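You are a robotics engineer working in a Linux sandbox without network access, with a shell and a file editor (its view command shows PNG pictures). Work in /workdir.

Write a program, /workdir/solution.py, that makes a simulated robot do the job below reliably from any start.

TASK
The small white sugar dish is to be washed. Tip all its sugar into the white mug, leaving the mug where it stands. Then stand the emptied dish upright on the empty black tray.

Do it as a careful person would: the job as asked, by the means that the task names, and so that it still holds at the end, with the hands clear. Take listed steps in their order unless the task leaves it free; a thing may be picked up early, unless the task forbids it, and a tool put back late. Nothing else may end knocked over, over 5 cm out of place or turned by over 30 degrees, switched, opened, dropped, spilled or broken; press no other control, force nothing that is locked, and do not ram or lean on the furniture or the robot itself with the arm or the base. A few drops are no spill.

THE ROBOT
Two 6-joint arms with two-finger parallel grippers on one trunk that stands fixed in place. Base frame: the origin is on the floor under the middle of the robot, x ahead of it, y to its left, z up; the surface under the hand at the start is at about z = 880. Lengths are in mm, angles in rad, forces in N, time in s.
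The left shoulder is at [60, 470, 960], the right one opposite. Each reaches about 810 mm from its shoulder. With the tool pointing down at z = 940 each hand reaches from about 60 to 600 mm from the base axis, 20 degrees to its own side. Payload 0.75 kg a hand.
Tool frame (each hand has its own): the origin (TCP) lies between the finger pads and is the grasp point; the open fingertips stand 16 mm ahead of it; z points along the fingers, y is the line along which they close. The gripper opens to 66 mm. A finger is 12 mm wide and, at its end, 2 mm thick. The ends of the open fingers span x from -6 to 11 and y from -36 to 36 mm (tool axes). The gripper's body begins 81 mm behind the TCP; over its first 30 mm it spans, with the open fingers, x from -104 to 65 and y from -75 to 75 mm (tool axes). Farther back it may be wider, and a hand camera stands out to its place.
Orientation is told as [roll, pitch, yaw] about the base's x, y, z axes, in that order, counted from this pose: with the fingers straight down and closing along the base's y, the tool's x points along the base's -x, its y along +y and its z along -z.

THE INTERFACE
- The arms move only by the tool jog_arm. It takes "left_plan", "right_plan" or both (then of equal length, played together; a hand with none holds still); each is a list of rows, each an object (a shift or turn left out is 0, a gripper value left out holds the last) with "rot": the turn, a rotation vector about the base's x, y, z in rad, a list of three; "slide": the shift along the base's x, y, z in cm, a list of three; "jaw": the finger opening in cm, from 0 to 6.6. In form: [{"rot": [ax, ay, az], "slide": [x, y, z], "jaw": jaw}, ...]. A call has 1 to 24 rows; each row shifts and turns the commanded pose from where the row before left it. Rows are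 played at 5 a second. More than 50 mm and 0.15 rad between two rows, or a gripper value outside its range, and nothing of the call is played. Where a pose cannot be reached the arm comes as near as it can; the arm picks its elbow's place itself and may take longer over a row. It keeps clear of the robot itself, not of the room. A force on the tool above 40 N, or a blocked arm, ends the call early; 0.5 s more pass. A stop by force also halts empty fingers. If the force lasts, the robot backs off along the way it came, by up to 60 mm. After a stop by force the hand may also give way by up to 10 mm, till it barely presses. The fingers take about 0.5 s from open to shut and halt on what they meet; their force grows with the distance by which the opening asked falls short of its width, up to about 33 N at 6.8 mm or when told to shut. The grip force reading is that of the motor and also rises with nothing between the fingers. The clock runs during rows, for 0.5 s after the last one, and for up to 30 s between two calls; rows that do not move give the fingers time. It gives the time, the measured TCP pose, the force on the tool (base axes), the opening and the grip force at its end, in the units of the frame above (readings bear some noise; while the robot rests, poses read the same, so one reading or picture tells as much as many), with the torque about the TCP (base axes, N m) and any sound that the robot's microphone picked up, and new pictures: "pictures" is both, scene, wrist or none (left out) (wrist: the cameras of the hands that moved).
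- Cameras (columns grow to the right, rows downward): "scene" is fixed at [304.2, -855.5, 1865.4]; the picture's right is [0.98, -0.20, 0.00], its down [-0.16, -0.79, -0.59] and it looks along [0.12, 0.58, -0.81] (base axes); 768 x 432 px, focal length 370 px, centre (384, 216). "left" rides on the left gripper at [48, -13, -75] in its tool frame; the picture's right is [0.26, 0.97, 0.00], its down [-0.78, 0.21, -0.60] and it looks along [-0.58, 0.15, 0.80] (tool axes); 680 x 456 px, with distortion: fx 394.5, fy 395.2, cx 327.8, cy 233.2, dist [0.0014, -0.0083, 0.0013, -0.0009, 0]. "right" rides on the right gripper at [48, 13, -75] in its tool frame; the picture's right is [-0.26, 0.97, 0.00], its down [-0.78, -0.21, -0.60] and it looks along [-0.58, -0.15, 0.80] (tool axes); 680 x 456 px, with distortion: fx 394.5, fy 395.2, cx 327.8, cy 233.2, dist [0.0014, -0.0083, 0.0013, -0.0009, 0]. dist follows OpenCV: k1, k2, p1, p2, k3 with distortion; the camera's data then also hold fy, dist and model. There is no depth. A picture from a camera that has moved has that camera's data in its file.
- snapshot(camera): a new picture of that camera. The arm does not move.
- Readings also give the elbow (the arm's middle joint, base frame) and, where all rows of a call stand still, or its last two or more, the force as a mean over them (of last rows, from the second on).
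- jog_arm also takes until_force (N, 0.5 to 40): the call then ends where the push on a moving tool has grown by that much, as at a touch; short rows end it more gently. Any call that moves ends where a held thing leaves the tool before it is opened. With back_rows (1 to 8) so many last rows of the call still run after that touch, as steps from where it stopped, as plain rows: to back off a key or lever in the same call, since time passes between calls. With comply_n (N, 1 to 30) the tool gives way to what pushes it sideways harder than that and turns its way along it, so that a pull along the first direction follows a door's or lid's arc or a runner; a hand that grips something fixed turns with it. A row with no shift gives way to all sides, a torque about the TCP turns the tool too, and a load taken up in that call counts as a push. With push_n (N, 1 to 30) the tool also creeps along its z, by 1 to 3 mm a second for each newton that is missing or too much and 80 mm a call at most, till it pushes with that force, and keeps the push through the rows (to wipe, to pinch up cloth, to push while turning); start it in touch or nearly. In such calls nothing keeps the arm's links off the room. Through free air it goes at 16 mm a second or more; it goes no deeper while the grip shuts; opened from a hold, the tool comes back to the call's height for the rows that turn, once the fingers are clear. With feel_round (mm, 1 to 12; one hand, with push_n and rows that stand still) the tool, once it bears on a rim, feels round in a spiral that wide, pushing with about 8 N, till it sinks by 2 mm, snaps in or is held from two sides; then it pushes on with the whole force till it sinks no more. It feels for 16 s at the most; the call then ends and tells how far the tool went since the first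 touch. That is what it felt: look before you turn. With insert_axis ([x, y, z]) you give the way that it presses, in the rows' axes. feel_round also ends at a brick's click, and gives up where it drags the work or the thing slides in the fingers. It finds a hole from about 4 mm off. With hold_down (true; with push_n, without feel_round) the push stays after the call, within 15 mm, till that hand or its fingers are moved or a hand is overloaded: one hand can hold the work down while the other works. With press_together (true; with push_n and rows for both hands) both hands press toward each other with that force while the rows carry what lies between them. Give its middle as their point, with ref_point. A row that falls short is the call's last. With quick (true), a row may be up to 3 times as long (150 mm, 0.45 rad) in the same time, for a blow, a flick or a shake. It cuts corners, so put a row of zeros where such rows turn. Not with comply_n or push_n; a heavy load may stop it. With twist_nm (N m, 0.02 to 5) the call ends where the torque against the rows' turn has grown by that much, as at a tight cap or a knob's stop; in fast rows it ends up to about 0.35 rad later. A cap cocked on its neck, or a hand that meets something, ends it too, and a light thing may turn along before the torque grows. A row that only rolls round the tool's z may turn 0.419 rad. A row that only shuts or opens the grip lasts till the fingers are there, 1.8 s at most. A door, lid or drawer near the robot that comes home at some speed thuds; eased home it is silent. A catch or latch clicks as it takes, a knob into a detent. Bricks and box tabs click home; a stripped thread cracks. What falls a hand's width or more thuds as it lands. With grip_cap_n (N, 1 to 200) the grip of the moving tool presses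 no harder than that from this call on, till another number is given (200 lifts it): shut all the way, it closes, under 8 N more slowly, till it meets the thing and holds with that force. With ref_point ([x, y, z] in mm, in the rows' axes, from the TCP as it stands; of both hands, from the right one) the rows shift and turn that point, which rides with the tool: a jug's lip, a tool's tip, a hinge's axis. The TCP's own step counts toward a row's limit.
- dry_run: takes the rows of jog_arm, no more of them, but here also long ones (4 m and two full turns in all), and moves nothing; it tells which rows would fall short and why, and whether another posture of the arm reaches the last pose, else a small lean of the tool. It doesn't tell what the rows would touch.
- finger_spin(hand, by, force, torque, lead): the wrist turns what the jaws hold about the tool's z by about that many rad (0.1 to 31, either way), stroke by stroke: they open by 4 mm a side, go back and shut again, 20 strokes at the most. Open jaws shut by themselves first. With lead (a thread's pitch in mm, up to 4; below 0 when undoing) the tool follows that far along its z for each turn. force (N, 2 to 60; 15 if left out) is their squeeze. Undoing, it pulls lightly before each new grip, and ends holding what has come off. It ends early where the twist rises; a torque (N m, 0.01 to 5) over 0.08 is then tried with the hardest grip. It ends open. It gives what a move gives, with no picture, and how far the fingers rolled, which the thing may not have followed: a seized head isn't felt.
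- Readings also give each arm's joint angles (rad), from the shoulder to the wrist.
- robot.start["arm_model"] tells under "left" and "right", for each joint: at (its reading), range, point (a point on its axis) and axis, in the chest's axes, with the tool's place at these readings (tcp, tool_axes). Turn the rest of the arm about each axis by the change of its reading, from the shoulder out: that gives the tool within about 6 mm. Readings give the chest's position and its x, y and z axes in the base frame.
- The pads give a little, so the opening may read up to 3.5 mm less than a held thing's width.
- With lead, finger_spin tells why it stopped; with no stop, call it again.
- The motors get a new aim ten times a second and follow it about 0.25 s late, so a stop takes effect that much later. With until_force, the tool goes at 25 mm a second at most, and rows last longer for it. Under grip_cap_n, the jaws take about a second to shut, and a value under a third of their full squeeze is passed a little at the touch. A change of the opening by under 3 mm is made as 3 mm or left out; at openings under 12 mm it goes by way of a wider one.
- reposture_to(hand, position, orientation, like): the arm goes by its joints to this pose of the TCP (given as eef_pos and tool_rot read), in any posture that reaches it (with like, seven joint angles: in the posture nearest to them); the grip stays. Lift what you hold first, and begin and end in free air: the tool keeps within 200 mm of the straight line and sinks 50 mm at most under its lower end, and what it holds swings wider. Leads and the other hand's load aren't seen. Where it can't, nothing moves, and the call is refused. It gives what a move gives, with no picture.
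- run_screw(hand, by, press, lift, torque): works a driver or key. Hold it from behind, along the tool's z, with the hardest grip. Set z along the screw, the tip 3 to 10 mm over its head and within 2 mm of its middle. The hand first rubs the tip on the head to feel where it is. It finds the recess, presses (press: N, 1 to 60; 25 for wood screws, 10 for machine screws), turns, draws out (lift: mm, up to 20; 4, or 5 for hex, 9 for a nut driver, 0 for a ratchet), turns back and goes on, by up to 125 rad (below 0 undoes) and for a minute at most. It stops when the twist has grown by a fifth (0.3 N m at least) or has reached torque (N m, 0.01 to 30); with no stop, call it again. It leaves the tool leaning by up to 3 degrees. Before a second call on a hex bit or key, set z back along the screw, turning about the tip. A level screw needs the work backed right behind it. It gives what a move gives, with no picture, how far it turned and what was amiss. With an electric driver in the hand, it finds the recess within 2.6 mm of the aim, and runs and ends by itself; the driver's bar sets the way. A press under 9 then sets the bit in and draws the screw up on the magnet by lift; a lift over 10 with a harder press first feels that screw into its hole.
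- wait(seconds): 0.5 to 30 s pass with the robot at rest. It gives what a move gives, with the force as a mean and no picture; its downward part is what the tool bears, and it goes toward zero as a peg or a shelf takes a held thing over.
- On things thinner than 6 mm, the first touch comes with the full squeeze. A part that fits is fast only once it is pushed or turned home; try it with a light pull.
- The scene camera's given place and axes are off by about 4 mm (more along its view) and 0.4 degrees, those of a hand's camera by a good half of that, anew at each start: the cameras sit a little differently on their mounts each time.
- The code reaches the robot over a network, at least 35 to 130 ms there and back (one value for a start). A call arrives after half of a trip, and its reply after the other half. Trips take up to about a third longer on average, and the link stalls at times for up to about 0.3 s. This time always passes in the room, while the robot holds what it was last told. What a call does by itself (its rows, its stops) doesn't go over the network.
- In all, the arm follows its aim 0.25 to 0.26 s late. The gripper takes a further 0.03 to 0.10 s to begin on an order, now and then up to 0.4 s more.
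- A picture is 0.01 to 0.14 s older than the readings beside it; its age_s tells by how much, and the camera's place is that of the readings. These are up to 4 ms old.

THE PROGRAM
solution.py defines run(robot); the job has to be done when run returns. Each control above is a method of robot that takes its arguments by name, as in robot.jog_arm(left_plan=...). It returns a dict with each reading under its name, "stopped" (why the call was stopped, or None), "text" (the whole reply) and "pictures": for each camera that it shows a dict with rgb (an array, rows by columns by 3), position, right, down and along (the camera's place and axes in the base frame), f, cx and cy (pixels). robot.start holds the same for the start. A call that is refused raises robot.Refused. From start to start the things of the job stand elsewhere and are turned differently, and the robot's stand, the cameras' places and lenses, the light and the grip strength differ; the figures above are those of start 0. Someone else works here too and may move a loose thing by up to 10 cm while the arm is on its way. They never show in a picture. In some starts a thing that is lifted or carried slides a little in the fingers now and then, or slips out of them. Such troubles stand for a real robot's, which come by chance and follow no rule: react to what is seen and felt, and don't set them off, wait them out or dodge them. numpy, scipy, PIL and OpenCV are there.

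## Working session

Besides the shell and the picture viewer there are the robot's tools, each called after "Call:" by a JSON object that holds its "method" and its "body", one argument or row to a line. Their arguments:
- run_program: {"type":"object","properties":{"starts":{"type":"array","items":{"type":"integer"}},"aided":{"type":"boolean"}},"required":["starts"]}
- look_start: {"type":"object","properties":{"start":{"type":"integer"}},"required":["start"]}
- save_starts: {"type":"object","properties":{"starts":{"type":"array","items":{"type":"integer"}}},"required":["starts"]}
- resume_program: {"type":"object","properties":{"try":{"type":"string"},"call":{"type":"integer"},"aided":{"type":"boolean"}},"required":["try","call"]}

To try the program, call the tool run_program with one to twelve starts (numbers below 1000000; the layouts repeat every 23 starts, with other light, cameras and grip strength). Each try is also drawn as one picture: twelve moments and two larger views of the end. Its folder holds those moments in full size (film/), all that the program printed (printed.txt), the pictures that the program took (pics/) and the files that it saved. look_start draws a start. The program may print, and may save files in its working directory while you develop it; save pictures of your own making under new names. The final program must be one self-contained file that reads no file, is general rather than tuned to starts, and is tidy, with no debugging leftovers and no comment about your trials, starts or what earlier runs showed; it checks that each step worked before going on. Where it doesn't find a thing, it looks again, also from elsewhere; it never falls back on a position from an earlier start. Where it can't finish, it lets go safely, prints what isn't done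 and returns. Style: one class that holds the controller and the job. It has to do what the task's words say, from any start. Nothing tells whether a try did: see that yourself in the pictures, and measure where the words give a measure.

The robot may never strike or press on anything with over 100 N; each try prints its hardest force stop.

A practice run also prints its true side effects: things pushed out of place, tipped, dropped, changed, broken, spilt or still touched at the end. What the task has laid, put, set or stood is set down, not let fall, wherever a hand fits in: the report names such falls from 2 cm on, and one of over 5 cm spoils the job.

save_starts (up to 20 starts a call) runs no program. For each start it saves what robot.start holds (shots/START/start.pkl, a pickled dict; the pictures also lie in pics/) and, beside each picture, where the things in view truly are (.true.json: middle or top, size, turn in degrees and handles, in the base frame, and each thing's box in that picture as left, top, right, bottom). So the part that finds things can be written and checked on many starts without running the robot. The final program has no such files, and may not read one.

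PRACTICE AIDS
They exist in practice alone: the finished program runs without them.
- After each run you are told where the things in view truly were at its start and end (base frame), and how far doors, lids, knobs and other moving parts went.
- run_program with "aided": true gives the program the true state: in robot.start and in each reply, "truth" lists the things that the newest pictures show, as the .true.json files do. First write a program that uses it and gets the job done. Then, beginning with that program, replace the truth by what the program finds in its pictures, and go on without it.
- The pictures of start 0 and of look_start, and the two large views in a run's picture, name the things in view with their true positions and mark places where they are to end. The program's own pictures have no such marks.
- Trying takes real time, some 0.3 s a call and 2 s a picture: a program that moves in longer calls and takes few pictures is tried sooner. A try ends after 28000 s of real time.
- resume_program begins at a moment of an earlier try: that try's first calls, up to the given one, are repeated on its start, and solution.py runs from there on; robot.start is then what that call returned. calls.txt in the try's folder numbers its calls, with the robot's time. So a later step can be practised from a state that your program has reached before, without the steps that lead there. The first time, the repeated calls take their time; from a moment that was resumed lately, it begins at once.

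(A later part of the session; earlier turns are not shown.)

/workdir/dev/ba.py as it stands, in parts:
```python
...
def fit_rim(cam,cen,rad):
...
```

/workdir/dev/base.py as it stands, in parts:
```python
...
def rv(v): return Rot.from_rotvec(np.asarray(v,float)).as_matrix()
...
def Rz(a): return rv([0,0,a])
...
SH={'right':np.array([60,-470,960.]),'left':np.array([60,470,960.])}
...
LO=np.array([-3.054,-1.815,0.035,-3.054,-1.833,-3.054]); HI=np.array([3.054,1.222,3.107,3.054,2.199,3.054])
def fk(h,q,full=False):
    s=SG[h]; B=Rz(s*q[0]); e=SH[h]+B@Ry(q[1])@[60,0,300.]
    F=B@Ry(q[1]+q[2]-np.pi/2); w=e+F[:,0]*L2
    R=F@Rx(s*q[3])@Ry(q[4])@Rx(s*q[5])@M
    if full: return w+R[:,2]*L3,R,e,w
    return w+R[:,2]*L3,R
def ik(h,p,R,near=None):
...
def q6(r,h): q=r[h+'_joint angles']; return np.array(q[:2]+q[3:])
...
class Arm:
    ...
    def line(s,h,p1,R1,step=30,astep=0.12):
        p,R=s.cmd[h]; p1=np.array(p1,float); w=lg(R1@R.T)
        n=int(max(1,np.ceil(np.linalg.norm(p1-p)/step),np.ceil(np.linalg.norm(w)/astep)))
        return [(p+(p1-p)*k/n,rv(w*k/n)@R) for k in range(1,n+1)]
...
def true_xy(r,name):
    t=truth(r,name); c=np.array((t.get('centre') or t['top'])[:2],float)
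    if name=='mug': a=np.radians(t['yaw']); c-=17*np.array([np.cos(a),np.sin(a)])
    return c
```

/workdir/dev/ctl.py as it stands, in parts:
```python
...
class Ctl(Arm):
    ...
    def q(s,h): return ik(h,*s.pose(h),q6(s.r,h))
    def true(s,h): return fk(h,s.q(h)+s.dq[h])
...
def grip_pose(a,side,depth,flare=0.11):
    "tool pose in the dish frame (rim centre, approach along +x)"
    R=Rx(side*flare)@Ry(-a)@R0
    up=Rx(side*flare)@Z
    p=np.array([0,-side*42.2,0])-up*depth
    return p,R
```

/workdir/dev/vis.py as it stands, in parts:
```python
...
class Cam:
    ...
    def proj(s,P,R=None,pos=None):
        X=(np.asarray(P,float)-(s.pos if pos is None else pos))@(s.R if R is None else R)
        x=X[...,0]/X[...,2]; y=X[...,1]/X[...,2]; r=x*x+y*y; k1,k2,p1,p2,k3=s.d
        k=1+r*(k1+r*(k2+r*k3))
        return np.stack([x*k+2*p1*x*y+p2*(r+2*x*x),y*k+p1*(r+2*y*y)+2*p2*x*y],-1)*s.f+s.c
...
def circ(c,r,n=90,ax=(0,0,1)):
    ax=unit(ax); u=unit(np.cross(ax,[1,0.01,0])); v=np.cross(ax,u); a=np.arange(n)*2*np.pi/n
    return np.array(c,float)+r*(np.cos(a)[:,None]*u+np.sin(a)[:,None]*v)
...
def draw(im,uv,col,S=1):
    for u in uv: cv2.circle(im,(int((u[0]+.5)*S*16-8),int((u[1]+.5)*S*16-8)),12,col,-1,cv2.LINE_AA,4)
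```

```bash
cd /workdir && cat > dev/show.py <<'EOF'
import sys; sys.path.insert(0,'/workdir/dev')
from base import *
np.set_printoptions(linewidth=220,suppress=True)
L=pickle.load(open(sys.argv[1]+'/log.pkl','rb'))
for r in L:
    if 'right_eef_pos' not in r or 'goal' not in r: continue
    f=lambda n:[(t['centre'],t['tilt']) for t in r.get('truth',[]) if t['name']==n]
    print(r['tag'],r['t'],q6(r,'right').round(2),r['right_ft_force'],r['right_width'],f('sugar dish'),f('mug'), 'SHORT' if 'out of reach' in r['text'] else '')
EOF
python3 dev/show.py runs/005_start1 | head -12; python3 dev/show.py runs/005_start16 | head -36 | cut -c1-170; grep miss runs/005_start16/printed.txt | cut -c1-90 | sed -n 14,30p
python3 -c "
import sys; sys.path.insert(0,'dev')
from base import *
L=pickle.load(open('runs/005_start16/log.pkl','rb'))
D={r['tag']:r for r in L}
ims=[D[t]['pictures']['left']['rgb'][60:400,130:560] for t in ['shutL','overL','pourL40','pourL60','pourL70','pourL80','pourL90','pourL110','pourL130']]
cv2.imwrite('/tmp/a.png',np.vstack([np.hstack(ims[i:i+3]) for i in range(0,len(ims),3)])[...,::-1])
"
```

```text
obs 4.2 [ 0.62 -0.2   1.25 -0.    2.1   0.62] [-0.4, -1.0, -0.7] 66.0 [([386.0, -11.0, 903.0], 0)] [([400.0, -170.0, 924.0], 0)] 
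above 7.7 [ 0.79  0.55  0.83  0.28  1.43 -0.51] [-16.0, -17.3, -9.8] 66.0 [([386.0, -11.0, 903.0], 0)] [([400.0, -170.0, 924.0], 0)] 
pre 9.1 [ 0.79  0.53  1.19  0.32  1.08 -0.63] [2.4, 2.8, 5.8] 29.9 [([386.0, -11.0, 903.0], 0)] [([400.0, -170.0, 924.0], 0)] 
down 10.8 [ 0.79  0.56  1.3   0.34  0.95 -0.67] [1.8, 1.9, 5.3] 29.9 [([386.0, -11.0, 903.0], 0)] [([400.0, -170.0, 924.0], 0)] 
down 11.6 [ 0.79  0.56  1.3   0.34  0.95 -0.67] [-13.9, -13.3, -1.6] 29.9 [([386.0, -11.0, 903.0], 0)] [([400.0, -170.0, 924.0], 0)] 
down 12.4 [ 0.79  0.56  1.28  0.34  0.96 -0.66] [-14.1, -13.9, -2.3] 29.9 [([386.0, -11.0, 903.0], 0)] [([400.0, -170.0, 924.0], 0)] 
shut 14.2 [ 0.79  0.57  1.28  0.33  0.96 -0.66] [-12.5, -13.9, -0.4] 3.9 [([383.0, -11.0, 903.0], 1)] [([400.0, -170.0, 924.0], 0)] 
lift 16.0 [ 0.79  0.56  1.25  0.32  1.01 -0.64] [1.0, -0.4, -10.0] 3.9 [([380.0, -13.0, 913.0], 1)] [([400.0, -170.0, 924.0], 0)] 
lift2 18.4 [ 0.79  0.51  1.    0.29  1.28 -0.56] [0.1, 0.6, -8.6] 3.9 [([381.0, -14.0, 1013.0], 2)] [([400.0, -170.0, 924.0], 0)] 
over 23.0 [ 0.51 -0.14  1.9   0.11  0.92 -0.09] [12.7, 7.3, 3.2] 3.9 [([384.0, -222.0, 1018.0], 3)] [([400.0, -170.0, 924.0], 0)] 
over 23.8 [ 0.5  -0.13  1.9   0.11  0.94 -0.09] [-3.8, -0.8, -0.9] 3.9 [([383.0, -224.0, 1010.0], 2)] [([400.0, -170.0, 924.0], 0)] 
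pour10 25.4 [ 0.6  -0.09  1.82 -0.11  1.05  0.04] [-9.2, -8.2, -7.5] 3.9 [([383.0, -225.0, 1010.0], 10)] [([400.0, -170.0, 924.0], 0)] 
obs 3.8 [ 0.64 -0.07  1.11 -0.    2.11  0.64] [5.7, 2.6, 7.7] 65.9 [([402.0, 22.0, 903.0], 0)] [([458.0, -131.0, 924.0], 0)] 
above 7.3 [ 0.79  0.51  1.03  0.4   1.05 -0.53] [-16.2, -14.9, -6.1] 65.9 [([402.0, 22.0, 903.0], 0)] [([458.0, -131.0, 924.0], 0)] 
pre 8.7 [ 0.79  0.55  1.27  0.52  0.78 -0.72] [1.0, 2.1, 5.8] 30.0 [([402.0, 22.0, 903.0], 0)] [([458.0, -131.0, 924.0], 0)] 
pre 9.5 [ 0.79  0.55  1.28  0.51  0.77 -0.71] [8.1, 6.8, 2.6] 30.0 [([402.0, 22.0, 903.0], 0)] [([458.0, -131.0, 924.0], 0)] 
down 11.2 [ 0.79  0.59  1.35  0.58  0.66 -0.82] [3.6, 3.2, 9.7] 30.0 [([402.0, 22.0, 903.0], 0)] [([458.0, -131.0, 924.0], 1)] 
down 12.0 [ 0.79  0.59  1.35  0.58  0.66 -0.82] [-4.3, -4.1, 8.9] 30.0 [([402.0, 22.0, 903.0], 0)] [([458.0, -131.0, 924.0], 0)] 
down 12.8 [ 0.79  0.59  1.35  0.57  0.66 -0.82] [2.7, 0.9, 12.0] 30.0 [([402.0, 22.0, 903.0], 0)] [([458.0, -131.0, 924.0], 0)] 
down 13.6 [ 0.79  0.59  1.35  0.58  0.66 -0.82] [-2.2, -4.0, 14.4] 30.0 [([402.0, 22.0, 903.0], 0)] [([458.0, -131.0, 924.0], 0)] 
shut 15.3 [ 0.79  0.59  1.35  0.58  0.67 -0.81] [-7.2, -8.6, 14.6] 5.5 [([399.0, 21.0, 905.0], 4)] [([458.0, -131.0, 924.0], 0)] 
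lift 16.6 [ 0.79  0.59  1.34  0.55  0.7  -0.75] [-1.2, -1.7, 0.1] 5.5 [([397.0, 20.0, 907.0], 5)] [([456.0, -132.0, 924.0], 0)] 
lift2 19.0 [ 0.79  0.54  1.14  0.43  0.95 -0.55] [0.2, 1.5, -10.6] 5.5 [([397.0, 20.0, 989.0], 6)] [([454.0, -134.0, 924.0], 0)] 
over 23.4 [ 0.56  0.05  1.78 -0.02  0.59  0.14] [14.8, 10.6, 0.2] 5.5 [([464.0, -170.0, 1020.0], 5)] [([454.0, -134.0, 924.0], 0)] 
over 24.2 [ 0.56  0.05  1.79 -0.    0.59  0.11] [-0.4, 2.4, 4.2] 5.2 [([459.0, -171.0, 1012.0], 4)] [([454.0, -134.0, 924.0], 0)] 
over 24.9 [ 0.57  0.06  1.79 -0.02  0.59  0.13] [-12.4, -9.1, -5.7] 5.5 [([459.0, -171.0, 1003.0], 4)] [([454.0, -134.0, 924.0], 0)] 
over 25.8 [ 0.57  0.07  1.79 -0.02  0.6   0.13] [-3.2, -2.1, -7.9] 5.5 [([459.0, -170.0, 1005.0], 4)] [([454.0, -134.0, 924.0], 0)] 
pour10 27.4 [ 0.63  0.09  1.7  -0.25  0.75  0.26] [-12.2, -10.8, -6.2] 5.2 [([462.0, -174.0, 1013.0], 5)] [([454.0, -134.0, 924.0], 0)] 
pour20 29.1 [ 0.69  0.13  1.61 -0.42  0.92  0.32] [-10.4, -11.6, -6.2] 5.2 [([461.0, -177.0, 1011.0], 16)] [([454.0, -134.0, 924.0], 0)] 
pour30 30.8 [ 0.76  0.2   1.5  -0.56  1.09  0.33] [-10.9, -13.0, -7.9] 5.2 [([462.0, -176.0, 1013.0], 26)] [([454.0, -134.0, 924.0], 0)] 
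pour40 32.5 [ 0.82  0.27  1.4  -0.68  1.24  0.31] [-12.1, -14.5, -7.0] 5.2 [([462.0, -176.0, 1015.0], 35)] [([454.0, -134.0, 924.0], 0)] 
pour50 35.3 [ 0.88  0.36  1.28 -0.78  1.4   0.26] [-8.2, -12.8, -6.3] 5.2 [([461.0, -173.0, 1019.0], 44)] [([454.0, -134.0, 924.0], 0)] 
pour60 37.9 [ 0.92  0.46  1.17 -0.88  1.53  0.19] [-9.3, -14.0, -5.2] 5.2 [([462.0, -169.0, 1018.0], 54)] [([454.0, -134.0, 924.0], 0)] 
pour70 40.5 [ 0.97  0.57  1.05 -1.    1.66  0.11] [-12.9, -20.3, -7.1] 5.2 [([461.0, -164.0, 1021.0], 63)] [([454.0, -134.0, 924.0], 0)] 
pour80 43.2 [ 1.    0.67  0.94 -1.13  1.77 -0.  ] [-10.7, -20.7, -5.9] 5.2 [([459.0, -158.0, 1025.0], 73)] [([454.0, -134.0, 924.0], 0)] 
pour90 45.8 [ 1.03  0.8   0.78 -1.26  1.86 -0.15] [-14.4, -25.1, -5.8] 5.2 [([460.0, -150.0, 1026.0], 83)] [([454.0, -134.0, 924.0], 0)] 
pour100 48.5 [ 1.06  0.92  0.64 -1.41  1.93 -0.3 ] [-14.3, -27.7, -5.1] 5.2 [([457.0, -142.0, 1030.0], 93)] [([454.0, -134.0, 924.0], 0)] 
pour110 51.1 [ 1.07  1.03  0.53 -1.57  1.95 -0.46] [-14.3, -28.3, -2.4] 5.2 [([458.0, -135.0, 1032.0], 103)] [([454.0, -134.0, 924.0], 0)] 
pour120 54.0 [ 1.08  1.14  0.42 -1.72  1.96 -0.63] [-11.8, -25.0, 1.4] 5.2 [([454.0, -126.0, 1034.0], 113)] [([454.0, -134.0, 924.0], 0)] 
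pour130 56.6 [ 1.09  1.21  0.42 -1.85  1.95 -0.72] [6.8, 11.2, -0.5] 5.2 [([453.0, -120.0, 1028.0], 123)] [([454.0, -134.0, 924.0], 0)] 
back 63.1 [ 0.56  0.22  1.48 -0.09  0.54 -0.04] [17.8, 12.1, 2.4] 5.2 [([537.0, -140.0, 1059.0], 15)] [([454.0, -134.0, 924.0], 0)] 
tray 66.6 [ 0.11 -0.16  2.05 -0.58  0.7   1.03] [14.9, 2.0, -1.7] 4.8 [([495.0, -462.0, 1012.0], 7)] [([454.0, -134.0, 924.0], 0)] 
low 69.4 [ 0.1  -0.02  2.23 -0.89  0.46  1.39] [-2.3, 0.7, 1.9] 5.2 [([492.0, -463.0, 921.0], 7)] [([454.0, -134.0, 924.0], 0)] 
low 70.2 [ 0.11 -0.01  2.22 -0.87  0.48  1.36] [-12.6, -3.0, 0.0] 5.2 [([492.0, -460.0, 918.0], 6)] [([454.0, -134.0, 924.0], 0)] 
set 71.3 [ 0.11 -0.    2.22 -0.91  0.46  1.41] [1.2, 2.8, 5.4] 5.2 [([496.0, -460.0, 917.0], 7)] [([454.0, -134.0, 924.0], 0)] 
set 72.5 [ 0.11  0.    2.23 -0.92  0.45  1.42] [0.9, 1.8, 5.2] 5.2 [([494.0, -461.0, 913.0], 6)] [([454.0, -134.0, 924.0], 0)] 
set 73.7 [ 0.11  0.01  2.23 -0.92  0.45  1.42] [-1.9, 1.9, 3.9] 5.2 [([493.0, -460.0, 910.0], 6)] [([454.0, -134.0, 924.0], 0)] 
set 74.9 [ 0.11  0.01  2.23 -0.94  0.45  1.45] [-3.8, 1.2, 6.5] 5.2 [([495.0, -461.0, 909.0], 6)] [([454.0, -134.0, 924.0], 0)] 
     miss [-0.9 -0.9 -3.7] [-0.4  0.4 -0.1] bias [  2.  -1. -27. -13.   7.  20.] dish [([4
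     miss [-0.8  0.6 -2.6] [-0.1  0.4  0. ] bias [  0.  -5. -29. -13.   5.  19.] dish [([4
     miss [ 1.  -0.2  3.8] [ 0.5 -0.4 -0.2] bias [  2.  -0. -25. -15.   6.  17.] dish [([4
     miss [-0.8 -0.5  0.1] [ 0.2 -0.1 -0.1] bias [  2.   4. -31. -14.  11.  13.] dish [([4
     miss [0.1 1.3 0.1] [ 0.2 -0.  -0. ] bias [  1.   2. -28. -15.  11.  11.] dish [([462.
     miss [-0.4  0.1 -0.6] [ 0.1 -0.2 -0.1] bias [ -1.   4. -34. -11.  15.   3.] dish [([4
     miss [-1.   0.5  0.9] [ 0.  -0.1  0. ] bias [ -4.   6. -35. -10.  14.   0.] dish [([4
     miss [-0.4  0.2 -1. ] [ 0.2  0.4 -0. ] bias [ -2.   5. -32. -18.  12.   4.] dish [([4
     miss [-0.5 -0.  -1.6] [ 0.2 -0.  -0.3] bias [ -3.   5. -36. -21.  12.  -5.] dish [([4
     miss [-1.9 -0.3 -0.4] [0.1 0.  0.2] bias [ -5.  14. -53. -24.  17. -13.] dish [([459.
     miss [-0.  -0.7 -1.3] [ 0.1  0.2 -0.3] bias [ -4.  13. -52. -29.  14. -14.] dish [([4
     miss [-2.1 -0.1 -1. ] [ 0.   0.1 -0.5] bias [ -6.  10. -50. -30.   4. -16.] dish [([4
     miss [-0.3 -1.4 -1.1] [-0.  0.  0.] bias [ -5.  25. -83. -37.   5. -34.] dish [([458.
     miss [-3.1 -2.3 -0.1] [-0.1  0.1 -0.6] bias [  -7.   54. -141.  -48.  -10.  -60.] dis
     miss [-3.5 -4.3 -4.6] [-0.2  0.2 -0.7] bias [  -7.  138. -325.  -83.  -48. -155.] dis
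     miss [75.6 32.9 57.4] [ -3.5 -15.4   7.3] bias [  2. -17. -19. -12.   3.  18.] dish [
     miss [ 1.1 -0.9  8.1] [-0.1 -1.4 -0.3] bias [  1.  -4. -15.   0.   5.   4.] dish 
```

View /tmp/a.png

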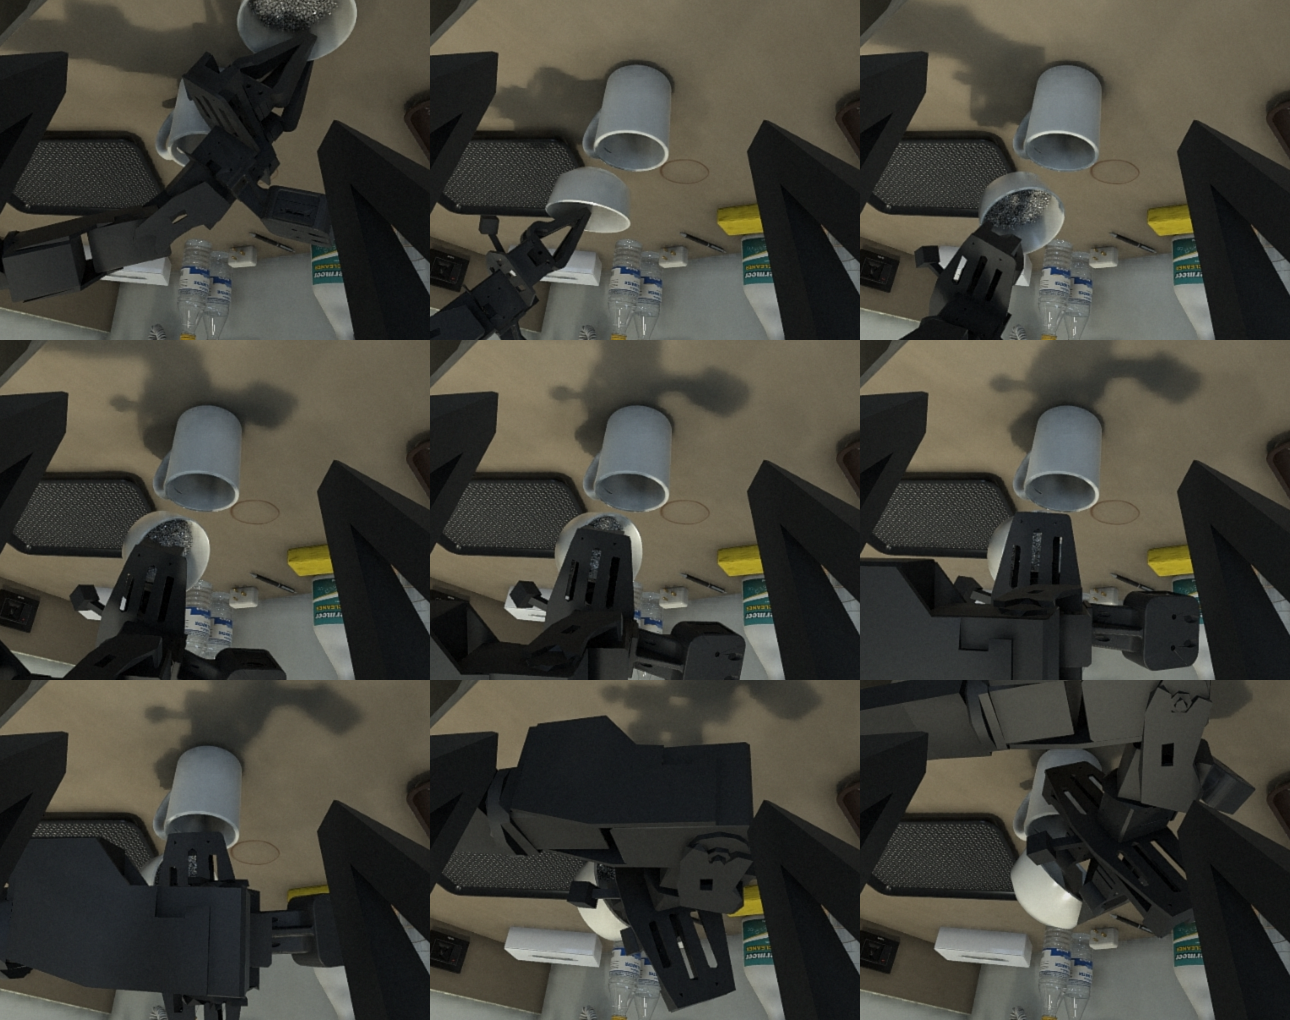

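```bash
cd /workdir && python3 dev/show.py runs/005_start1 | sed -n 18,30p | cut -c1-170; grep -n "reach\|stop=[^N]" runs/005_start1/printed.txt | cut -c1-700;  grep -n "reach\|stop=[^N]" runs/005_start16/printed.txt | cut -c1-700
python3 -c "
import sys; sys.path.insert(0,'dev')
from base import *
L=pickle.load(open('runs/005_start16/log.pkl','rb'))
D={r['tag']:r for r in L}
ims=[D[t]['pictures']['right']['rgb'] for t in ['pre','down','lift2','over','pour70','pour100']]
ims=[cv2.resize(i,(510,342),interpolation=cv2.INTER_AREA) for i in ims]
ims+=[cv2.resize(D[t]['pictures']['scene']['rgb'][150:321,215:470],(510,342)) for t in ['over','pour60','pour80','pour90','pour110','pour130']]
cv2.imwrite('/tmp/a.png',np.vstack([np.hstack(ims[i:i+3]) for i in range(0,len(ims),3)])[...,::-1])
"
```

```text
pour70 38.8 [ 1.    0.4   1.31 -0.91  1.88  0.13] [-8.3, -15.2, -5.1] 3.9 [([382.0, -221.0, 1024.0], 70)] [([400.0, -170.0, 924.0], 0)] 
pour80 41.4 [ 1.03  0.5   1.23 -1.03  1.99  0.04] [-8.9, -16.1, -5.1] 3.9 [([382.0, -216.0, 1029.0], 80)] [([400.0, -170.0, 924.0], 0)] 
pour90 44.0 [ 1.07  0.6   1.17 -1.16  2.08 -0.03] [-7.4, -17.9, -4.0] 3.9 [([380.0, -208.0, 1030.0], 89)] [([400.0, -170.0, 924.0], 0)] 
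pour100 46.7 [ 1.09  0.7   1.1  -1.31  2.16 -0.15] [-8.9, -18.2, -3.0] 3.9 [([380.0, -199.0, 1035.0], 99)] [([400.0, -170.0, 924.0], 0)] 
pour110 49.1 [ 1.1   0.75  1.08 -1.43  2.19 -0.22] [-2.6, -7.7, 1.1] 3.9 [([382.0, -194.0, 1037.0], 107)] [([400.0, -170.0, 924.0], 0)] SHORT
pour120 50.0 [ 1.1   0.76  1.09 -1.45  2.19 -0.24] [0.6, -0.9, 3.2] 3.9 [([382.0, -193.0, 1036.0], 109)] [([400.0, -170.0, 924.0], 0)] SHORT
pour130 50.9 [ 1.1   0.77  1.09 -1.47  2.19 -0.25] [1.2, 0.2, 1.8] 3.9 [([383.0, -192.0, 1035.0], 110)] [([400.0, -170.0, 924.0], 0)] SHORT
back 53.0 [ 1.1   0.78  1.04 -1.29  2.14 -0.13] [-0.6, -0.4, -5.7] 3.9 [([383.0, -180.0, 1003.0], 99)] [([400.0, -170.0, 924.0], 0)] 
tray 54.8 [ 1.09  0.77  1.   -1.21  2.19 -0.09] [11.2, 22.7, -0.5] 3.9 [([375.0, -185.0, 1004.0], 94)] [([398.0, -171.0, 926.0], 3)] SHORT
low 63.0 [ 0.   -0.15  2.21 -0.19  0.68  0.62] [13.6, 1.1, -1.0] 3.6 [([441.0, -458.0, 929.0], 2)] [([418.0, -230.0, 915.0], 76)] 
low 63.9 [ 0.03 -0.13  2.23 -0.24  0.64  0.66] [0.6, -0.9, 5.3] 3.6 [([444.0, -451.0, 919.0], 4)] [([418.0, -230.0, 915.0], 76)] 
low 64.6 [ 0.03 -0.13  2.22 -0.24  0.65  0.66] [-12.4, 0.3, -3.1] 3.6 [([443.0, -452.0, 918.0], 3)] [([418.0, -230.0, 915.0], 76)] 
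set 65.8 [ 0.03 -0.12  2.22 -0.26  0.64  0.68] [-4.5, 0.2, 2.8] 3.6 [([445.0, -455.0, 917.0], 4)] [([418.0, -230.0, 915.0], 76)] 
44:['t: 49.1', 'right_eef_pos: [395.6, -169.2, 1068.9]', 'right_tool_rot: [-1.615, 0.517, 0.445]', 'right_ft_force: [-2.6, -7.7, 1.1]', 'right_moment: [0.22, 0.17, 0.41]', 'right_width: 3.9', 'right_grip_force: 29.7', 'right_joint angles: [1.096, 0.752, 0.0, 1.077, -1.429, 2.189, -0.225]', 'right_elbow: [172.9, -249.0, 1138.1]', 'right hand out of reach, approached as far as the arm can: row 9 (row 9: joint 5 at its end (1 is at the shoulder); short by 3.0 mm and 0.017 rad)', "right joints allow a turn about the tool's z of: [3.142, -2.793]", 'chest position: [0.2, 0.1, 959.9]', 'chest axes: [[1.0, 0.0, 0.0], [0.0, 1.0, 0.0], [0.0, 0.0, 1.0]]']
47:['t: 50.0', 'right_eef_pos: [395.7, -167.0, 1066.0]', 'right_tool_rot: [-1.647, 0.532, 0.436]', 'right_ft_force: [0.6, -0.9, 3.2]', 'right_moment: [0.16, 0.11, 0.19]', 'right_width: 3.9', 'right_grip_force: 30.3', 'right_joint angles: [1.1, 0.764, 0.0, 1.086, -1.452, 2.189, -0.239]', 'right_elbow: [173.9, -246.9, 1134.9]', 'right hand out of reach, approached as far as the arm can: row 1 (row 1: joint 5 at its end (1 is at the shoulder); short by 7.0 mm and 0.035 rad)', "right joints allow a turn about the tool's z of: [3.142, -2.793]", 'chest position: [0.2, 0.1, 959.9]', 'chest axes: [[1.0, 0.0, 0.0], [0.0, 1.0, 0.0], [0.0, 0.0, 1.0]]']
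50:['t: 50.9', 'right_eef_pos: [396.1, -165.5, 1065.0]', 'right_tool_rot: [-1.674, 0.539, 0.429]', 'right_ft_force: [1.2, 0.2, 1.8]', 'right_moment: [0.15, 0.09, 0.11]', 'right_width: 3.9', 'right_grip_force: 29.9', 'right_joint angles: [1.101, 0.771, 0.0, 1.091, -1.47, 2.189, -0.248]', 'right_elbow: [173.8, -245.1, 1134.1]', 'right hand out of reach, approached as far as the arm can: row 1 (row 1: joint 5 at its end (1 is at the shoulder); short by 8.0 mm and 0.087 rad)', "right joints allow a turn about the tool's z of: [3.316, -2.793]", 'chest position: [0.2, 0.1, 959.9]', 'chest axes: [[1.0, 0.0, 0.0], [0.0, 1.0, 0.0], [0.0, 0.0, 1.0]]']
57:['t: 54.8', 'right_eef_pos: [391.4, -168.7, 1040.2]', 'right_tool_rot: [-1.379, 0.454, 0.484]', 'right_ft_force: [11.2, 22.7, -0.5]', 'right_moment: [0.02, -0.04, 0.09]', 'right_width: 3.9', 'right_grip_force: 30.3', 'right_joint angles: [1.086, 0.771, 0.0, 0.998, -1.206, 2.189, -0.086]', 'right_elbow: [178.1, -247.0, 1134.0]', 'right hand out of reach, approached as far as the arm can: row 1 (row 1: joint 5 at its end (1 is at the shoulder); short by 5.0 mm and 0.035 rad)', "right joints allow a turn about the tool's z of: [3.142, -2.967]", 'chest position: [0.2, 0.1, 959.9]', 'chest axes: [[1.0, 0.0, 0.0], [0.0, 1.0, 0.0], [0.0, 0.0, 1.0]]']
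```

View /tmp/a.png

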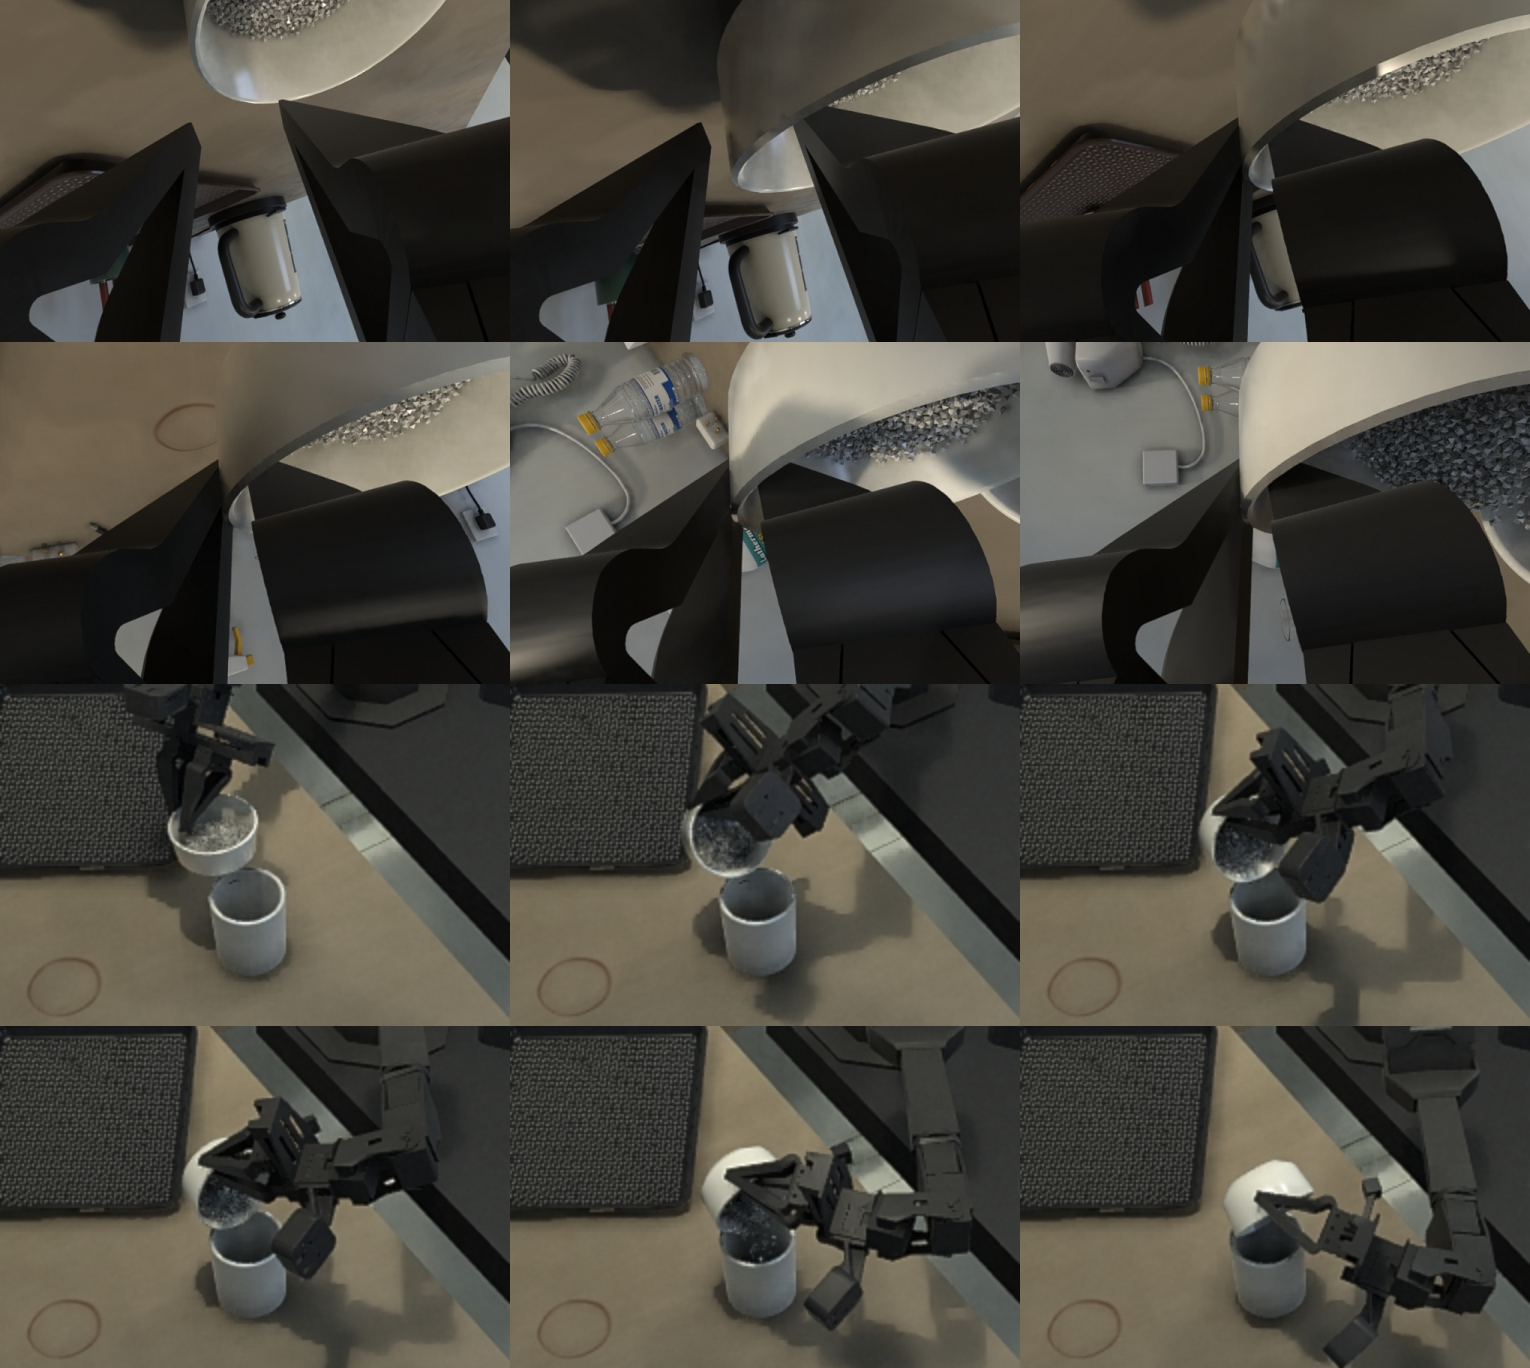

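```bash
cd /workdir && python3 -c "
import sys; sys.path.insert(0,'dev')
from base import *
L=pickle.load(open('runs/005_start16/log.pkl','rb'))
D={r['tag']:r for r in L}
ims=[D[t]['pictures']['right']['rgb'][:300,280:] for t in ['pour80','pour90','pour110','pour120','pour130','back']]
L=pickle.load(open('runs/005_start1/log.pkl','rb'))
D={r['tag']:r for r in L}
ims+=[D[t]['pictures']['right']['rgb'][:300,280:] for t in ['lift2','pour70','pour80','pour90','pour100','pour130']]
cv2.imwrite('/tmp/a.png',np.vstack([np.hstack(ims[i:i+3]) for i in range(0,len(ims),3)])[...,::-1])
"
```

```text
(no output)
```

View /tmp/a.png

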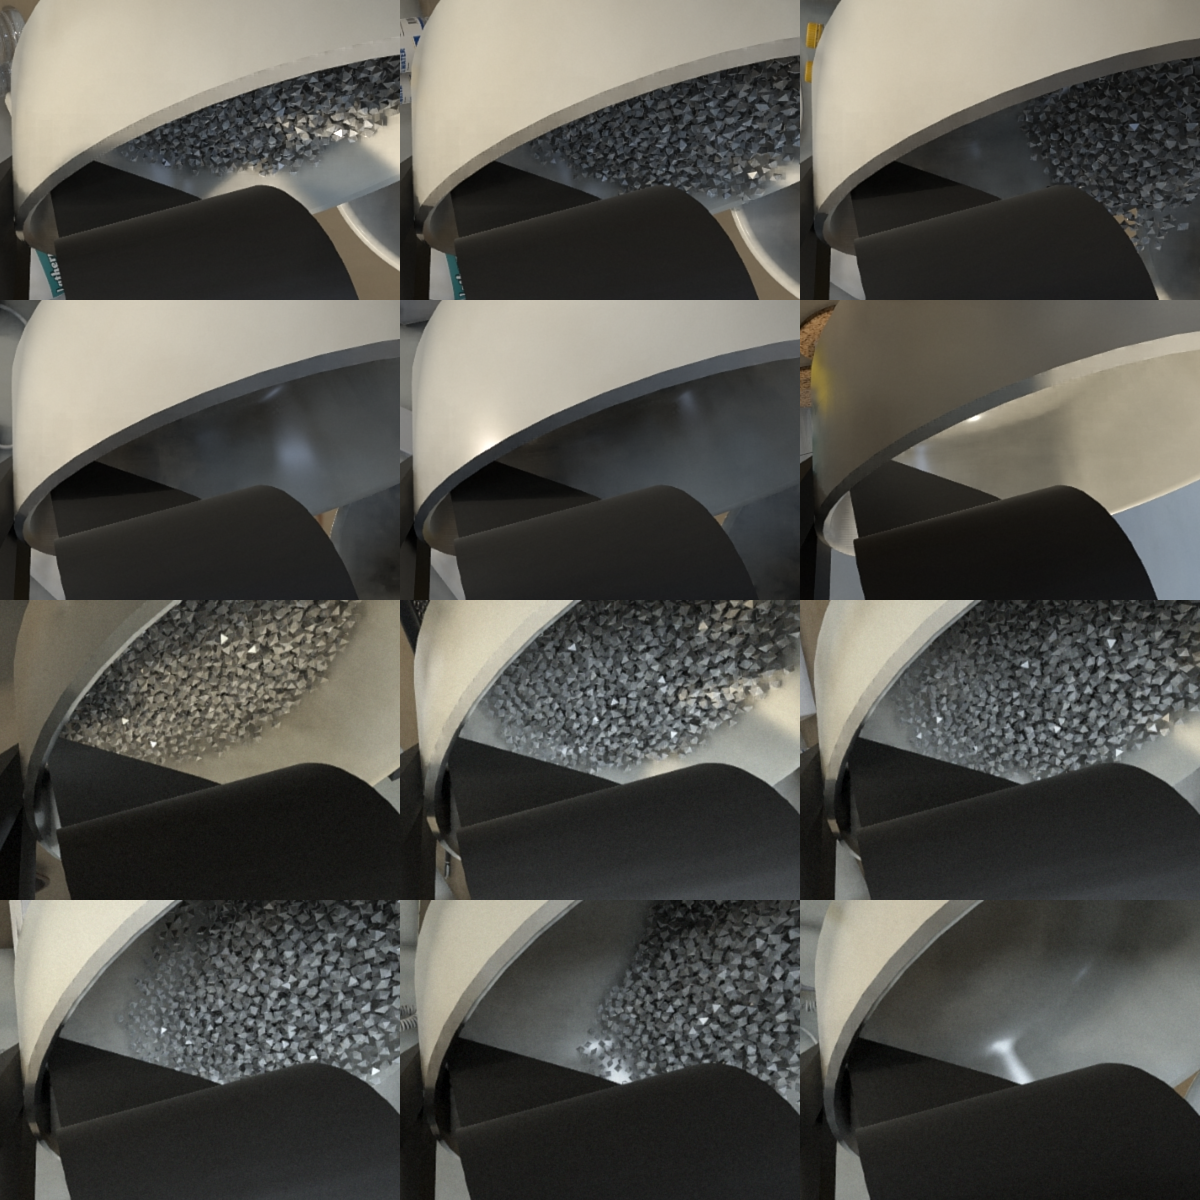

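```bash
cd /workdir && cat > dev/t4.py <<'EOF'
import sys; sys.path.insert(0,'/workdir/dev')
from vis import *
import itertools
L=pickle.load(open('runs/005_start16/log.pkl','rb'))
dq=np.array([-6,2,-5,14,-5,43])/1000
BOX=[(-8,12,-12,12,-15,16),(-16,20,-28,28,-50,-15),(-24,28,-42,42,-81,-50),(-33,35,-75,75,-125,-81),(-106,-30,-23,23,-135,-81),(35,65,0,26,-100,-66),(-30,30,-35,35,-225,-125)]
def corners(b): return np.array(list(itertools.product(b[:2],b[2:4],b[4:])),float)
ED=[(i,j) for i in range(8) for j in range(i) if bin(i^j).count('1')==1]
ims=[]
for i,r in enumerate(L):
    if r['tag'] in('shutL','overL','pourL40','pourL70','pourL100','pourL130'):
        cam=Cam(r['pictures']['left']); s=L[i-1]
        sh=np.zeros(2)
        m=np.r_[true_xy(s,'mug'),968]
        if r['tag']=='shutL': pass
        sys.path.insert(0,'dev'); from ba import fit_rim
        c0=Cam([x for x in L if x['tag']=='overL'][0]['pictures']['left']); f=fit_rim(c0,m,37.5); sh=(f[0]-c0.proj(circ(m,37.5))).mean(0)
        im=np.clip((cam.rgb/255.)**0.55*255,0,255).astype(np.uint8).copy()
        p,R,e,w=fk('right',q6(s,'right')+dq,True)
        for b in BOX:
            uv=(cam.proj(p+corners(b)@R.T)+sh).astype(int)
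            for a,c in ED: cv2.line(im,tuple(uv[a]),tuple(uv[c]),(0,255,0),1)
        uv=(cam.proj(np.linspace(w,e,30))+sh); draw(im,np.clip(uv,-999,999),(255,0,0))
        ims.append(im[:, 60:580])
cv2.imwrite('/tmp/a.png',np.vstack([np.hstack(ims[i:i+3]) for i in range(0,len(ims),3)])[...,::-1])
EOF
python3 dev/t4.py
```

```text
(no output)
```

View /tmp/a.png

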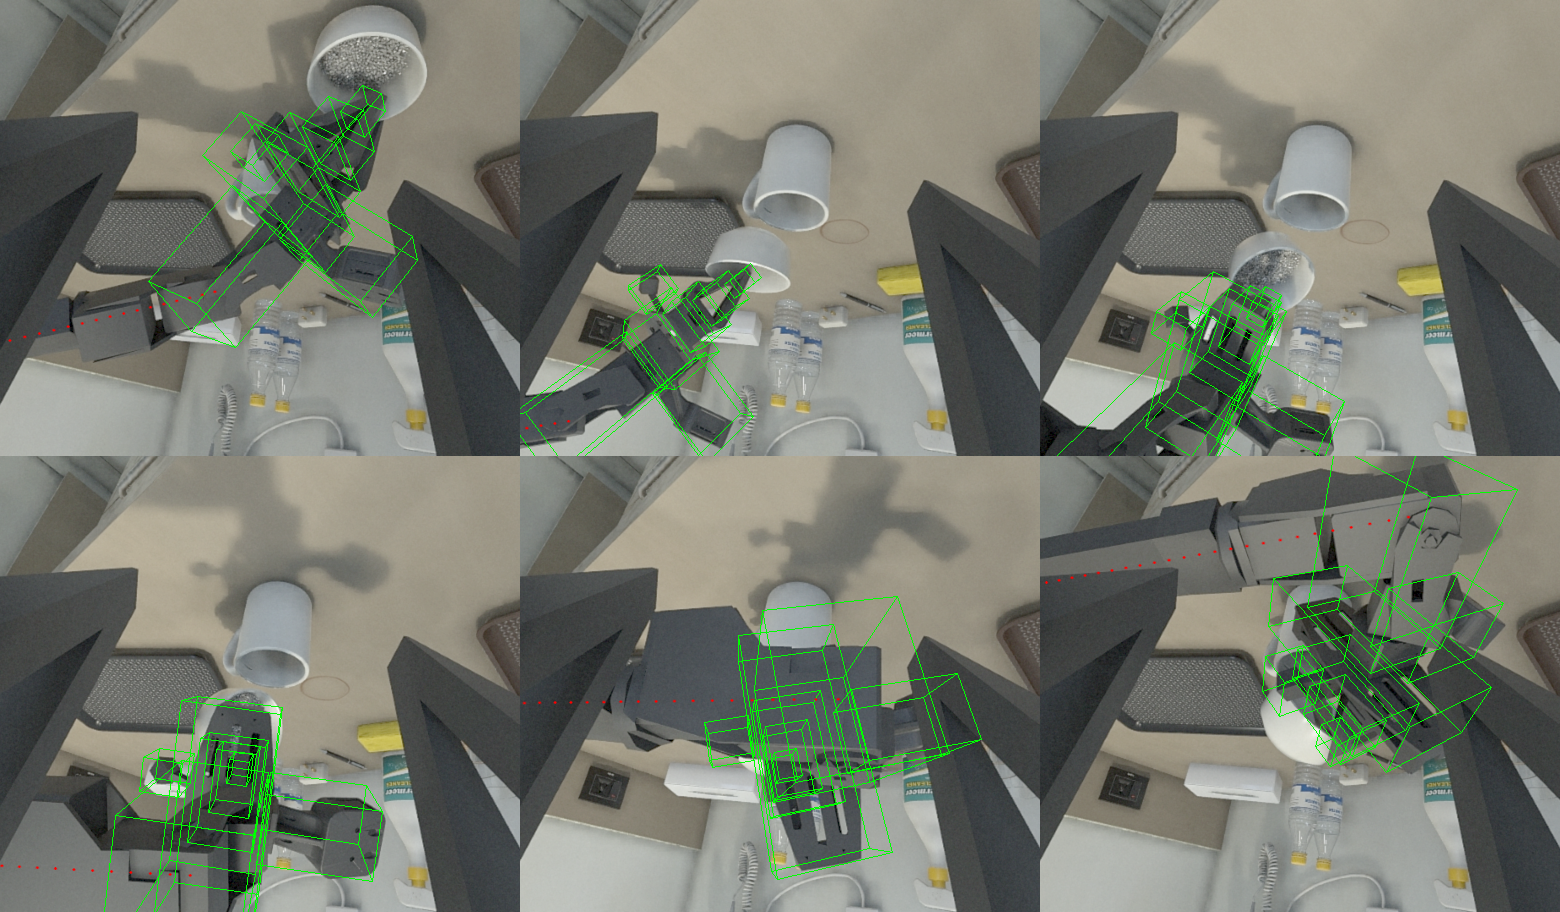

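```bash
cd /workdir && cat > dev/layouts.py <<'EOF'
import json,numpy as np
def layout(s):
    T={}
    for c in ['scene','left','right']:
        for t in json.load(open(f'/workdir/shots/{s}/pics/000_{c}.true.json'))['things']: T.setdefault(t['name'],t)
    m=np.array(T['mug']['centre'][:2]); a=np.radians(T['mug']['yaw'])
    return np.array(T['sugar dish']['centre'][:2]),m-17*np.array([np.cos(a),np.sin(a)]),np.array(T['black tray']['top'][:2]),T['black tray']['yaw']
EOF
cat > dev/t5.py <<'EOF'
import sys; sys.path.insert(0,'/workdir/dev')
from base import *
exec(open('/workdir/dev/ctl.py').read())
from layouts import layout
np.set_printoptions(linewidth=220,suppress=True)
BOX=[(-8,12,-12,12,-15,16),(-16,20,-28,28,-50,-15),(-24,28,-42,42,-81,-50),(-33,35,-75,75,-112,-81),(-106,-30,-23,23,-132,-81),(35,65,0,26,-100,-66),(-35,35,-40,40,-240,-112)]
P=np.vstack([np.stack(np.meshgrid(*[np.linspace(b[i],b[i+1],int((b[i+1]-b[i])/25)+2) for i in (0,2,4)]),-1).reshape(-1,3) for b in BOX])
def clear(p,R,m):
    X=p+P@R.T; r=np.hypot(*(X[:,:2]-m).T)
    f=lambda rad,top:np.hypot(np.maximum(r-rad,0),np.maximum(X[:,2]-top,0)).min()
    return min(f(37,968),f(72,958)),X[:,2].min()-880,(X[X[:,2]<1030,0].max() if (X[:,2]<1030).any() else 0)-m[0]
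h='right'
M_=[layout(s)[1] for s in range(23)]+[np.array(x) for x in [(660,-50),(300,-280),(300,0),(650,-280),(500,50)]]
for side in (-1,):
  for a in (20,28,36):
    for phi in (50,70,90,110):
      gp,gR=grip_pose(np.radians(a),side,10); ph=np.radians(phi)*side; lipd=np.array([np.cos(ph),np.sin(ph),0]); res=[]
      for m in M_:
        az0=np.arctan2(*(m-SH[h][:2])[::-1]); ok=[]
        for da in range(-90,91,15):
            az=az0+np.radians(da); u=Rz(az)@lipd; q=None; worst=9; cl=[]
            for th in range(0,131,10):
                D=rv(np.cross(Z,u)*np.radians(th))@Rz(az); lip=np.r_[m,968]-u*12+Z*np.interp(th,[0,30,60,90,130],[65,52,32,16,14])
                p,R=lip-D@lipd*43+D@gp,D@gR; q=ik(h,p,R,q)
                if q is None: worst=-1; break
                worst=min(worst,(q-LO).min(),(HI-q).min(),q[4]-0.2,q[2]-0.5); cl.append(clear(p,R,m))
            if worst>0.12: cl=np.array(cl); ok.append((da,cl[:,0].min(),cl[:,1].min(),cl[:,2].max()))
        res.append(ok)
      c=[o for r in res for o in r]
      print(side,a,phi,'n ok',[len(r) for r in res],'clr',np.round(min(o[1] for o in c)),np.round(min(o[2] for o in c)), [o[0] for o in res[2]],[o[0] for o in res[8]])
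EOF
python3 dev/t5.py
```

```text
-1 20 50 n ok [0, 3, 0, 0, 1, 2, 0, 0, 4, 2, 2, 0, 3, 0, 0, 3, 0, 0, 2, 3, 4, 0, 0, 0, 4, 0, 0, 0] clr 0.0 27.0 [] [-90, -75, -60, -45]
-1 20 70 n ok [2, 4, 0, 1, 3, 3, 0, 0, 5, 4, 3, 0, 5, 1, 1, 4, 2, 0, 3, 3, 5, 1, 0, 0, 4, 2, 0, 0] clr 0.0 19.0 [] [-75, -60, -45, -30, -15]
-1 20 90 n ok [3, 4, 0, 2, 4, 4, 0, 0, 4, 4, 4, 1, 4, 3, 1, 4, 3, 1, 4, 4, 4, 3, 1, 0, 2, 3, 0, 0] clr 0.0 8.0 [] [-45, -30, -15, 0]
-1 20 110 n ok [5, 3, 0, 3, 4, 4, 1, 1, 2, 4, 4, 2, 3, 4, 3, 3, 5, 2, 4, 3, 2, 3, 2, 0, 0, 4, 0, 0] clr 0.0 -10.0 [] [-15, 0]
-1 28 50 n ok [2, 4, 0, 0, 2, 2, 0, 0, 5, 2, 3, 0, 4, 1, 0, 4, 2, 0, 3, 3, 5, 0, 0, 0, 4, 2, 0, 0] clr 4.0 39.0 [] [-90, -75, -60, -45, -30]
-1 28 70 n ok [3, 5, 0, 2, 4, 4, 0, 0, 5, 4, 4, 1, 5, 3, 1, 5, 3, 1, 4, 5, 5, 2, 1, 0, 4, 3, 0, 0] clr 0.0 33.0 [] [-60, -45, -30, -15, 0]
-1 28 90 n ok [5, 4, 0, 3, 5, 5, 1, 1, 4, 5, 4, 2, 4, 4, 3, 4, 5, 3, 4, 4, 4, 3, 3, 0, 2, 5, 1, 0] clr 0.0 13.0 [] [-30, -15, 0, 15]
-1 28 110 n ok [5, 4, 0, 5, 5, 5, 3, 3, 3, 5, 4, 3, 3, 5, 5, 4, 5, 3, 4, 4, 3, 5, 3, 0, 0, 5, 2, 0] clr 0.0 -10.0 [] [-15, 0, 15]
-1 36 50 n ok [2, 5, 0, 1, 2, 4, 0, 0, 6, 4, 4, 0, 5, 2, 1, 5, 2, 0, 4, 4, 6, 2, 0, 0, 5, 2, 0, 0] clr 10.0 49.0 [] [-90, -75, -60, -45, -30, -15]
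-1 36 70 n ok [4, 5, 0, 3, 4, 5, 1, 1, 5, 5, 6, 1, 5, 3, 3, 5, 4, 2, 6, 6, 5, 3, 2, 0, 5, 4, 1, 0] clr 2.0 49.0 [] [-60, -45, -30, -15, 0]
-1 36 90 n ok [5, 5, 0, 5, 5, 5, 3, 3, 5, 5, 5, 3, 5, 5, 5, 5, 5, 3, 5, 5, 5, 5, 3, 0, 3, 5, 2, 0] clr 0.0 20.0 [] [-30, -15, 0, 15, 30]
-1 36 110 n ok [5, 3, 0, 4, 5, 4, 4, 4, 3, 4, 4, 4, 3, 5, 4, 3, 5, 4, 4, 4, 3, 4, 4, 0, 0, 5, 3, 0] clr 0.0 -10.0 [] [0, 15, 30]
```

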